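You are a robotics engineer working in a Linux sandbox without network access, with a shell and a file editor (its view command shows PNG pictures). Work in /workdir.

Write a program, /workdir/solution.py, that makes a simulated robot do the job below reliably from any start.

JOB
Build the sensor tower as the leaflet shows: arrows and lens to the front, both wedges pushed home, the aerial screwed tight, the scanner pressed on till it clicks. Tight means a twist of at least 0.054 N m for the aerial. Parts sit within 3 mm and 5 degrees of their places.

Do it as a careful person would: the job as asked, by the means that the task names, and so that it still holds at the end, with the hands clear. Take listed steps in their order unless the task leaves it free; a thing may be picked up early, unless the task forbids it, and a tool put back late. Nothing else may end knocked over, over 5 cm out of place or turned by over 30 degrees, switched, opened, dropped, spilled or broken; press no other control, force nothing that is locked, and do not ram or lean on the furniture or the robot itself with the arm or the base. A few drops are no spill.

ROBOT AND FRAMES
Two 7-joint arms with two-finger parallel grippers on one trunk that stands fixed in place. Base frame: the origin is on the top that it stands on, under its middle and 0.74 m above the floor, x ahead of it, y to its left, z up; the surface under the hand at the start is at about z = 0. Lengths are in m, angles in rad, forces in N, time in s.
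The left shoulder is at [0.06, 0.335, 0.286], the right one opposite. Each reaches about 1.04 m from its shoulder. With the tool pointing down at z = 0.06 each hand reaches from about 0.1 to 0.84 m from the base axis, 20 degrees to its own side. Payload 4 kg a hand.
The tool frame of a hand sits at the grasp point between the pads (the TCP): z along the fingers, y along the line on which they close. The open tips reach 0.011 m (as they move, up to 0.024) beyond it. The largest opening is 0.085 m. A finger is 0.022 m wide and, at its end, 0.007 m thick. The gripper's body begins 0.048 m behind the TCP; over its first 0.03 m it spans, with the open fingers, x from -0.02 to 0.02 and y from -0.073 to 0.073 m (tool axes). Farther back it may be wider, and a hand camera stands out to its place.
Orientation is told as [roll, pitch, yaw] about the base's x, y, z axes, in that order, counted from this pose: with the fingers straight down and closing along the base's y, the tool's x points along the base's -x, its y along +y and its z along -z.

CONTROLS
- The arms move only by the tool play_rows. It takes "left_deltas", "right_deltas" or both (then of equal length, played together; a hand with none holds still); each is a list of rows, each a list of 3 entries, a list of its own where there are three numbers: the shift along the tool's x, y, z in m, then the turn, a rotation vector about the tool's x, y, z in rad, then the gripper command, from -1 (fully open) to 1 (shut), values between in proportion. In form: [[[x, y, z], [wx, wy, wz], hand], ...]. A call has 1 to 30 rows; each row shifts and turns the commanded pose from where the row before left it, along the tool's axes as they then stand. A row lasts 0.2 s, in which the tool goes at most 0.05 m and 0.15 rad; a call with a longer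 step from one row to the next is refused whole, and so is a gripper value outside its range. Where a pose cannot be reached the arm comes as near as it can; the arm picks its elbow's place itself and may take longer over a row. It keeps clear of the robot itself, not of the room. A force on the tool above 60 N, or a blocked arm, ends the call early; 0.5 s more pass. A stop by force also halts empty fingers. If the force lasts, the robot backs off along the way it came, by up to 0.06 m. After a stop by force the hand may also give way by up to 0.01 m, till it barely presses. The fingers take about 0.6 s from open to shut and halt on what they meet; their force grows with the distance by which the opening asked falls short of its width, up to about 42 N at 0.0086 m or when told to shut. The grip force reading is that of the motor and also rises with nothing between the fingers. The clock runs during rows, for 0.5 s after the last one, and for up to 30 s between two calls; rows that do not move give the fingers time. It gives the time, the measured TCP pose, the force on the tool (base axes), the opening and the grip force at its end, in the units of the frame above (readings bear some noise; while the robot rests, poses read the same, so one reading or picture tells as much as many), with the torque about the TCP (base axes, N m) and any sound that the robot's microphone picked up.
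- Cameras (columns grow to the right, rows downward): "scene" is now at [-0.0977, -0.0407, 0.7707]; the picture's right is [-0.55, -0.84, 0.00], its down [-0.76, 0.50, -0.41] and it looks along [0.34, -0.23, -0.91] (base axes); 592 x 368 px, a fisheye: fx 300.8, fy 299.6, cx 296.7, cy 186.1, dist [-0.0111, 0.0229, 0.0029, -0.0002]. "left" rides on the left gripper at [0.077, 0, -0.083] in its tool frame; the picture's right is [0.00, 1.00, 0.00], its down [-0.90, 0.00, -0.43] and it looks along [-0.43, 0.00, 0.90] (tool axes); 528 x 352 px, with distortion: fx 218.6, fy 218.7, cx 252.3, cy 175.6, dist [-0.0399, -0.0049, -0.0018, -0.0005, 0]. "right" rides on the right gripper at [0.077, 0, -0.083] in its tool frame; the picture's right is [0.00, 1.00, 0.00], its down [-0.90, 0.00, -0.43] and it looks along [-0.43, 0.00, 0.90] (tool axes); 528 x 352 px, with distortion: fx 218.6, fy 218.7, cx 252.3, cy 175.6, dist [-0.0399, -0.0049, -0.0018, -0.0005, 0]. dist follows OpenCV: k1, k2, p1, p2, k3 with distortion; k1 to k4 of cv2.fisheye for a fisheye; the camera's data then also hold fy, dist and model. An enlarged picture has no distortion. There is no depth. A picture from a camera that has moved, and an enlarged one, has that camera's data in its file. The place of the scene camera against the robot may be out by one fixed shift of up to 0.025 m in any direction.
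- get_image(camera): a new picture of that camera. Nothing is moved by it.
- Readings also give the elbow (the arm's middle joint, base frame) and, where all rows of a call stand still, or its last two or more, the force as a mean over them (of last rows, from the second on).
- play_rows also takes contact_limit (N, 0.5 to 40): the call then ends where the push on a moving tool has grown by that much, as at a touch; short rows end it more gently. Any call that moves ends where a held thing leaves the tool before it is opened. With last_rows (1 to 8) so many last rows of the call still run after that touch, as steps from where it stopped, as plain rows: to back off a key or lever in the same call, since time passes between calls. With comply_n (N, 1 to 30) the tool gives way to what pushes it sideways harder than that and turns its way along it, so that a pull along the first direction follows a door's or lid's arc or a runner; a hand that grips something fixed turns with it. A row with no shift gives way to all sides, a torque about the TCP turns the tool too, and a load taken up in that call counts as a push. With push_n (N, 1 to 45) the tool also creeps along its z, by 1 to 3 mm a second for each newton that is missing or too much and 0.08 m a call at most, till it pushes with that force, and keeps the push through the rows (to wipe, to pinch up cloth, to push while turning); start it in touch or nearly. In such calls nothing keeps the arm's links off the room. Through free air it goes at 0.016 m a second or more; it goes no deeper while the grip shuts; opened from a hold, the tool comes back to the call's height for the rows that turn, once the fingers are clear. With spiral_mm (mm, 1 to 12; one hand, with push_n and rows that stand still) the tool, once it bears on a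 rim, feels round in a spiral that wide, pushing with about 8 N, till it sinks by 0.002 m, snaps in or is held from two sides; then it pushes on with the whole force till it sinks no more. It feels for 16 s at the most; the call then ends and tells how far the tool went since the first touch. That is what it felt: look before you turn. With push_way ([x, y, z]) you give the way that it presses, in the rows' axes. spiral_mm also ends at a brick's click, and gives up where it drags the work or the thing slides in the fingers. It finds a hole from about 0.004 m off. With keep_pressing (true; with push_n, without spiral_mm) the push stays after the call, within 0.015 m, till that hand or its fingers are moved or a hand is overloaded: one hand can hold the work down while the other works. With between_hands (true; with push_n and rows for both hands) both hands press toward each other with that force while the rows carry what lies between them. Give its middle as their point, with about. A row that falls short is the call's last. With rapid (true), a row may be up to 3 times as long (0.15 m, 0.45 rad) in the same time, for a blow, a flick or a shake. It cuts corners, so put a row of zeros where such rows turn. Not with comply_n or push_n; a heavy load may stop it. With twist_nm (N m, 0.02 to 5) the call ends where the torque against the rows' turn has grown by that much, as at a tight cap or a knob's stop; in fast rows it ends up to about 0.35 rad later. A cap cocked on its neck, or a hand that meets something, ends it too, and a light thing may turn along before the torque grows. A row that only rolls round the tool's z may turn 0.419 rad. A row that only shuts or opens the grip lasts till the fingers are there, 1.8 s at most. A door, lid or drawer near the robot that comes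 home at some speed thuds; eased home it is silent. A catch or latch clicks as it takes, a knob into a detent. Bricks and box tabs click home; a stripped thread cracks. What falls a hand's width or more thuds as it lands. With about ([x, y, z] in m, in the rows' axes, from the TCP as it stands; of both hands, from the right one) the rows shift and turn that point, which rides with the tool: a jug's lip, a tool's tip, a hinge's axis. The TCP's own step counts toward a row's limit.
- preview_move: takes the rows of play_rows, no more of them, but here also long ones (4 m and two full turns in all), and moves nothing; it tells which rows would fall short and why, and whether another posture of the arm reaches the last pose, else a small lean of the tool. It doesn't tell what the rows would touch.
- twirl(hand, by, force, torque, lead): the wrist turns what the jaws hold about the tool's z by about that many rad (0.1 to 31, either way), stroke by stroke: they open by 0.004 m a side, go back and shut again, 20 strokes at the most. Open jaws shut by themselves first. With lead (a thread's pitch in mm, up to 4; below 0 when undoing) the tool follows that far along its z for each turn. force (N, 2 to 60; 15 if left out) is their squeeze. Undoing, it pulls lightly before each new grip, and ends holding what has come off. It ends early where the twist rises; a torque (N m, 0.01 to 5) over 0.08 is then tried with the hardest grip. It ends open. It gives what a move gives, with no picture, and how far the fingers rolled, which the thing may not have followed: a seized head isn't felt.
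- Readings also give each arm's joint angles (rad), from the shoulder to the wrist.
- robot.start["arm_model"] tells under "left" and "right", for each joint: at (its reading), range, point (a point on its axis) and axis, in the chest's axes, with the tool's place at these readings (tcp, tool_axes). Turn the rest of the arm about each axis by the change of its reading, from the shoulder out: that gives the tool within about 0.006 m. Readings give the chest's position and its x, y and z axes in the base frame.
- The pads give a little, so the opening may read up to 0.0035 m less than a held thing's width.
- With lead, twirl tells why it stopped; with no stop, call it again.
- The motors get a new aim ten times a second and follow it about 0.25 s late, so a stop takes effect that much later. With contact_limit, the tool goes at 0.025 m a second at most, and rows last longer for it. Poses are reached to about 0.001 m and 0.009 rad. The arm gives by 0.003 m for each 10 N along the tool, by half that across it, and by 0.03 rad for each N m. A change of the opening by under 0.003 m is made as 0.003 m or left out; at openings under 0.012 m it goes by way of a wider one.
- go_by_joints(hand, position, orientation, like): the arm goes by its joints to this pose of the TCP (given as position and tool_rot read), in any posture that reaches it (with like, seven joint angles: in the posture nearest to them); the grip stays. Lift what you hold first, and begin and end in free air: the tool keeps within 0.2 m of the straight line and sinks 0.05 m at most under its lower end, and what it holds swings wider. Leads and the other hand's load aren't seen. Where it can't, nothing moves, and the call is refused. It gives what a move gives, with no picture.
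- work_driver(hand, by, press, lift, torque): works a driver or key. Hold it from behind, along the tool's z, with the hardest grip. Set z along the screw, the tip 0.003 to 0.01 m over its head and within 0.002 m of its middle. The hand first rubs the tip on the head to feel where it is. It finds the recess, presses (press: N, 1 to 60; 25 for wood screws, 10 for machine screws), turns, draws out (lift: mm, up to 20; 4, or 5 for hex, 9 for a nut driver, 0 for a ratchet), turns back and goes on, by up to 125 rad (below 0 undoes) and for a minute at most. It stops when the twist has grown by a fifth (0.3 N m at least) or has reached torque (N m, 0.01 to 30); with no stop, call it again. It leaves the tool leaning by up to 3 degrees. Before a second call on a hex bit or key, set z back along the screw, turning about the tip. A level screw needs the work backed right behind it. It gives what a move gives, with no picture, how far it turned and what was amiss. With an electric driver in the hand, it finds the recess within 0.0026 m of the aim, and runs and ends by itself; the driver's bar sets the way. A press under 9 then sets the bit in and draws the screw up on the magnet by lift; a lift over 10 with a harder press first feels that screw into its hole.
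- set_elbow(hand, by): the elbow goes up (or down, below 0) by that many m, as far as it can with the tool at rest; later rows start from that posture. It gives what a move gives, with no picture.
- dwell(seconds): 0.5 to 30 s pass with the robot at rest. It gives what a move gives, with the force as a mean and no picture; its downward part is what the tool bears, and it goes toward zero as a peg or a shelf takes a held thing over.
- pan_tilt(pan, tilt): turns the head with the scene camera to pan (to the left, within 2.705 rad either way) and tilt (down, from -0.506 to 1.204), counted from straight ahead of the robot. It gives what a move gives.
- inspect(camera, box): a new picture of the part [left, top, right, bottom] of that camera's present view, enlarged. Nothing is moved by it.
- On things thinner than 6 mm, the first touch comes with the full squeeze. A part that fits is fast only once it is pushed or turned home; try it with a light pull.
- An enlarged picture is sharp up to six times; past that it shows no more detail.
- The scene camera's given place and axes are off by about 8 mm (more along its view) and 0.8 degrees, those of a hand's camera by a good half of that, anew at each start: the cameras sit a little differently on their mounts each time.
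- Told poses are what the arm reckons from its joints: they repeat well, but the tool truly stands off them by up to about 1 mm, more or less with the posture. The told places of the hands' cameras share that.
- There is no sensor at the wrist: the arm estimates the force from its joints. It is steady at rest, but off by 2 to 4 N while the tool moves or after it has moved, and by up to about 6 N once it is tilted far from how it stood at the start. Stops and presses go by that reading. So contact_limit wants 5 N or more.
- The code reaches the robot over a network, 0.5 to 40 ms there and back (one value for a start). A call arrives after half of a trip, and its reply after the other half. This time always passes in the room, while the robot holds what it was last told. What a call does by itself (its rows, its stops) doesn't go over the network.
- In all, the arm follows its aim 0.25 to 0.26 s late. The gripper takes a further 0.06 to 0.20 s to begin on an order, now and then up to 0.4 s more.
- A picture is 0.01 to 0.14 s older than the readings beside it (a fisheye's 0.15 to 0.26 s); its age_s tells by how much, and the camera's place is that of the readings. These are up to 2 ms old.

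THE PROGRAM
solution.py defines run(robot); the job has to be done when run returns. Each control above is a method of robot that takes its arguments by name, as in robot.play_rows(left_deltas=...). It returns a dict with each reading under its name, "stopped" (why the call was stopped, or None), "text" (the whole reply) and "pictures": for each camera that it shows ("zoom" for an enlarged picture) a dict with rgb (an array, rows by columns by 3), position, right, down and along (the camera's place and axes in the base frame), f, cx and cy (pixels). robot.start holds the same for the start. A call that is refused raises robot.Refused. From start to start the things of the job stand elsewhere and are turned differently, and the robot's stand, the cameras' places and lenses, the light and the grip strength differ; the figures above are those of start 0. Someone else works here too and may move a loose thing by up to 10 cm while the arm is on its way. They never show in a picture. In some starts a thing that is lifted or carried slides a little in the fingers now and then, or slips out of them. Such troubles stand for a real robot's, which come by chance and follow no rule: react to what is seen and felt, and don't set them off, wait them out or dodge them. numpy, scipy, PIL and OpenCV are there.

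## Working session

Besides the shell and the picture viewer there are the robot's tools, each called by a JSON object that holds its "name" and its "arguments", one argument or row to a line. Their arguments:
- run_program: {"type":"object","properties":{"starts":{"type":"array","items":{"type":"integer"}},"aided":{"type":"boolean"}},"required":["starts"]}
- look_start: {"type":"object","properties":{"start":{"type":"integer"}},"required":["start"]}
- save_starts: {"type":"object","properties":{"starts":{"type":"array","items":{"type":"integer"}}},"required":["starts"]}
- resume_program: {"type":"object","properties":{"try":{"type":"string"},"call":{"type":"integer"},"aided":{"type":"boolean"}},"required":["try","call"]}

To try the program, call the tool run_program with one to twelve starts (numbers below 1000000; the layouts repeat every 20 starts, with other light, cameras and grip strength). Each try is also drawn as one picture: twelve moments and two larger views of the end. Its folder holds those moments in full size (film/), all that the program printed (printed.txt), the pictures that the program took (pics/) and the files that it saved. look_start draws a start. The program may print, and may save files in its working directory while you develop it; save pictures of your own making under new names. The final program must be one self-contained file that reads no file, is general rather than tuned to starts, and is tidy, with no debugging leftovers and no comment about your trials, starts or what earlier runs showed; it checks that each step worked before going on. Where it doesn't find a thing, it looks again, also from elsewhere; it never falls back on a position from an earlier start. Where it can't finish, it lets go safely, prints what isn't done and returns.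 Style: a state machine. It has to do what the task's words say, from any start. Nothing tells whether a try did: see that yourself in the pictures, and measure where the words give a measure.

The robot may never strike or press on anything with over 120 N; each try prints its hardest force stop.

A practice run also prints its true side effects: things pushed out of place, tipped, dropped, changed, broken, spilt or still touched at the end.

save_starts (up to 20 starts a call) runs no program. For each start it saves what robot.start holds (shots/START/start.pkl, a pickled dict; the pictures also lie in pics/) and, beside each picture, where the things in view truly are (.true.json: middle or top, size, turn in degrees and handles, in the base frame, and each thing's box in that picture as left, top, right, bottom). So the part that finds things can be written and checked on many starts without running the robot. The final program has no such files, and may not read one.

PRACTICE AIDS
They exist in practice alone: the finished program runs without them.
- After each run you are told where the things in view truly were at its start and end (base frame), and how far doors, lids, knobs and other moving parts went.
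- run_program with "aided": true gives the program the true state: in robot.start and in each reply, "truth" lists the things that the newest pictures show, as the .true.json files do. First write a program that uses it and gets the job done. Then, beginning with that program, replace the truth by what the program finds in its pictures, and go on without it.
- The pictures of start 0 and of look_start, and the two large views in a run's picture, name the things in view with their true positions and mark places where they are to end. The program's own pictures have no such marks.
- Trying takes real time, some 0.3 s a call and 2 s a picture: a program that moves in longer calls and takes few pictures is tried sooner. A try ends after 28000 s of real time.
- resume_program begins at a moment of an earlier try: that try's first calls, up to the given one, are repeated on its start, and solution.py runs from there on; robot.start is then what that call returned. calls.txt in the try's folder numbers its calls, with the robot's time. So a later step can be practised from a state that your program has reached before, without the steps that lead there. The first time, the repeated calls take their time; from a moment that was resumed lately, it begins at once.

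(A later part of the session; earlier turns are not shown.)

View /workdir/m.png

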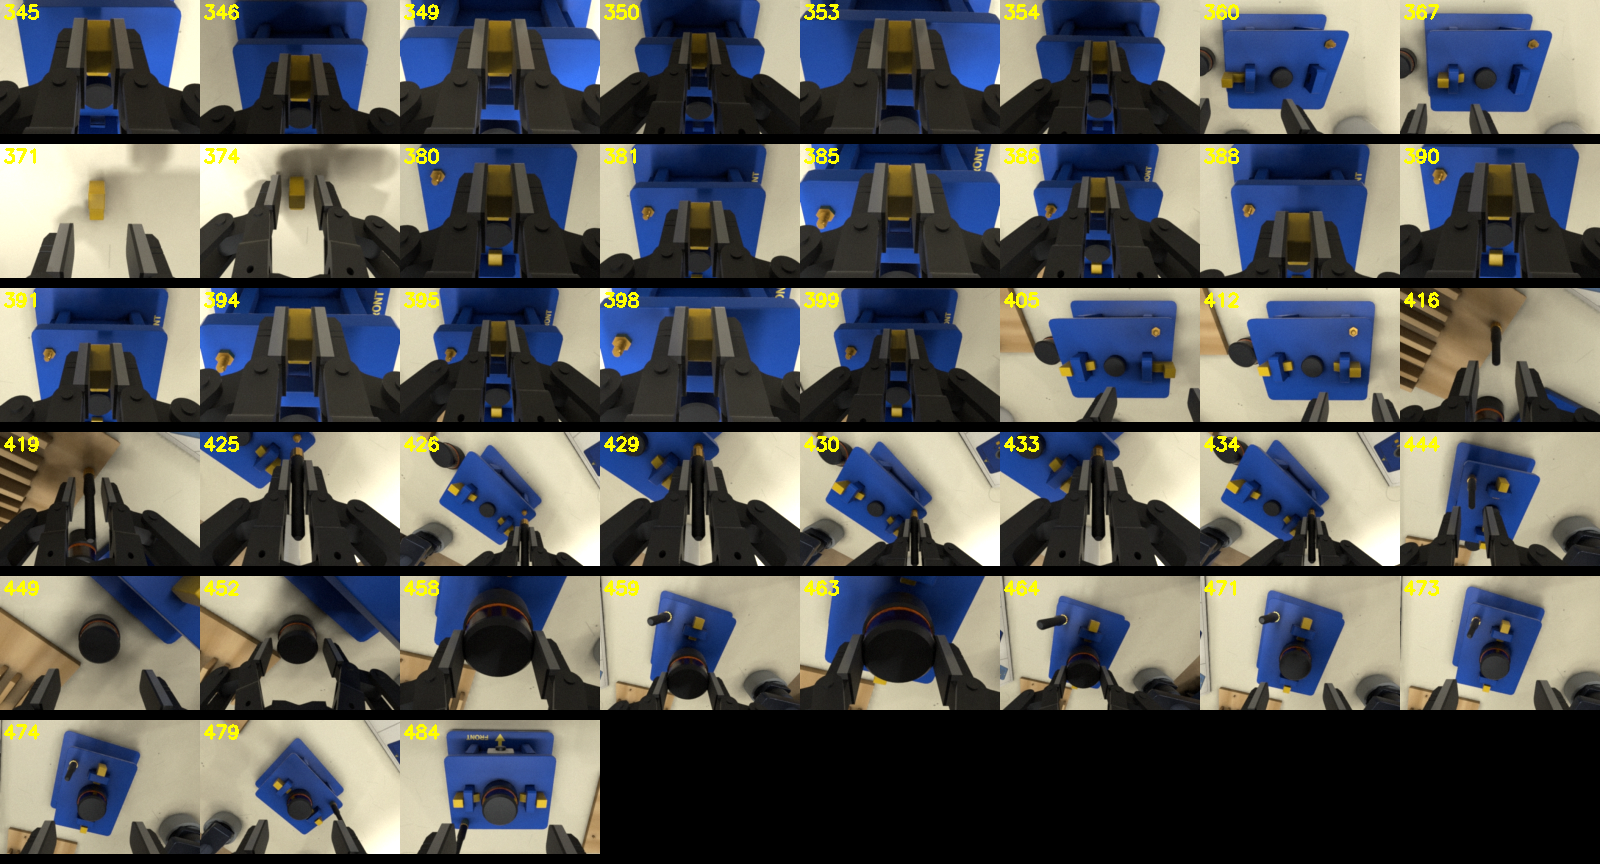

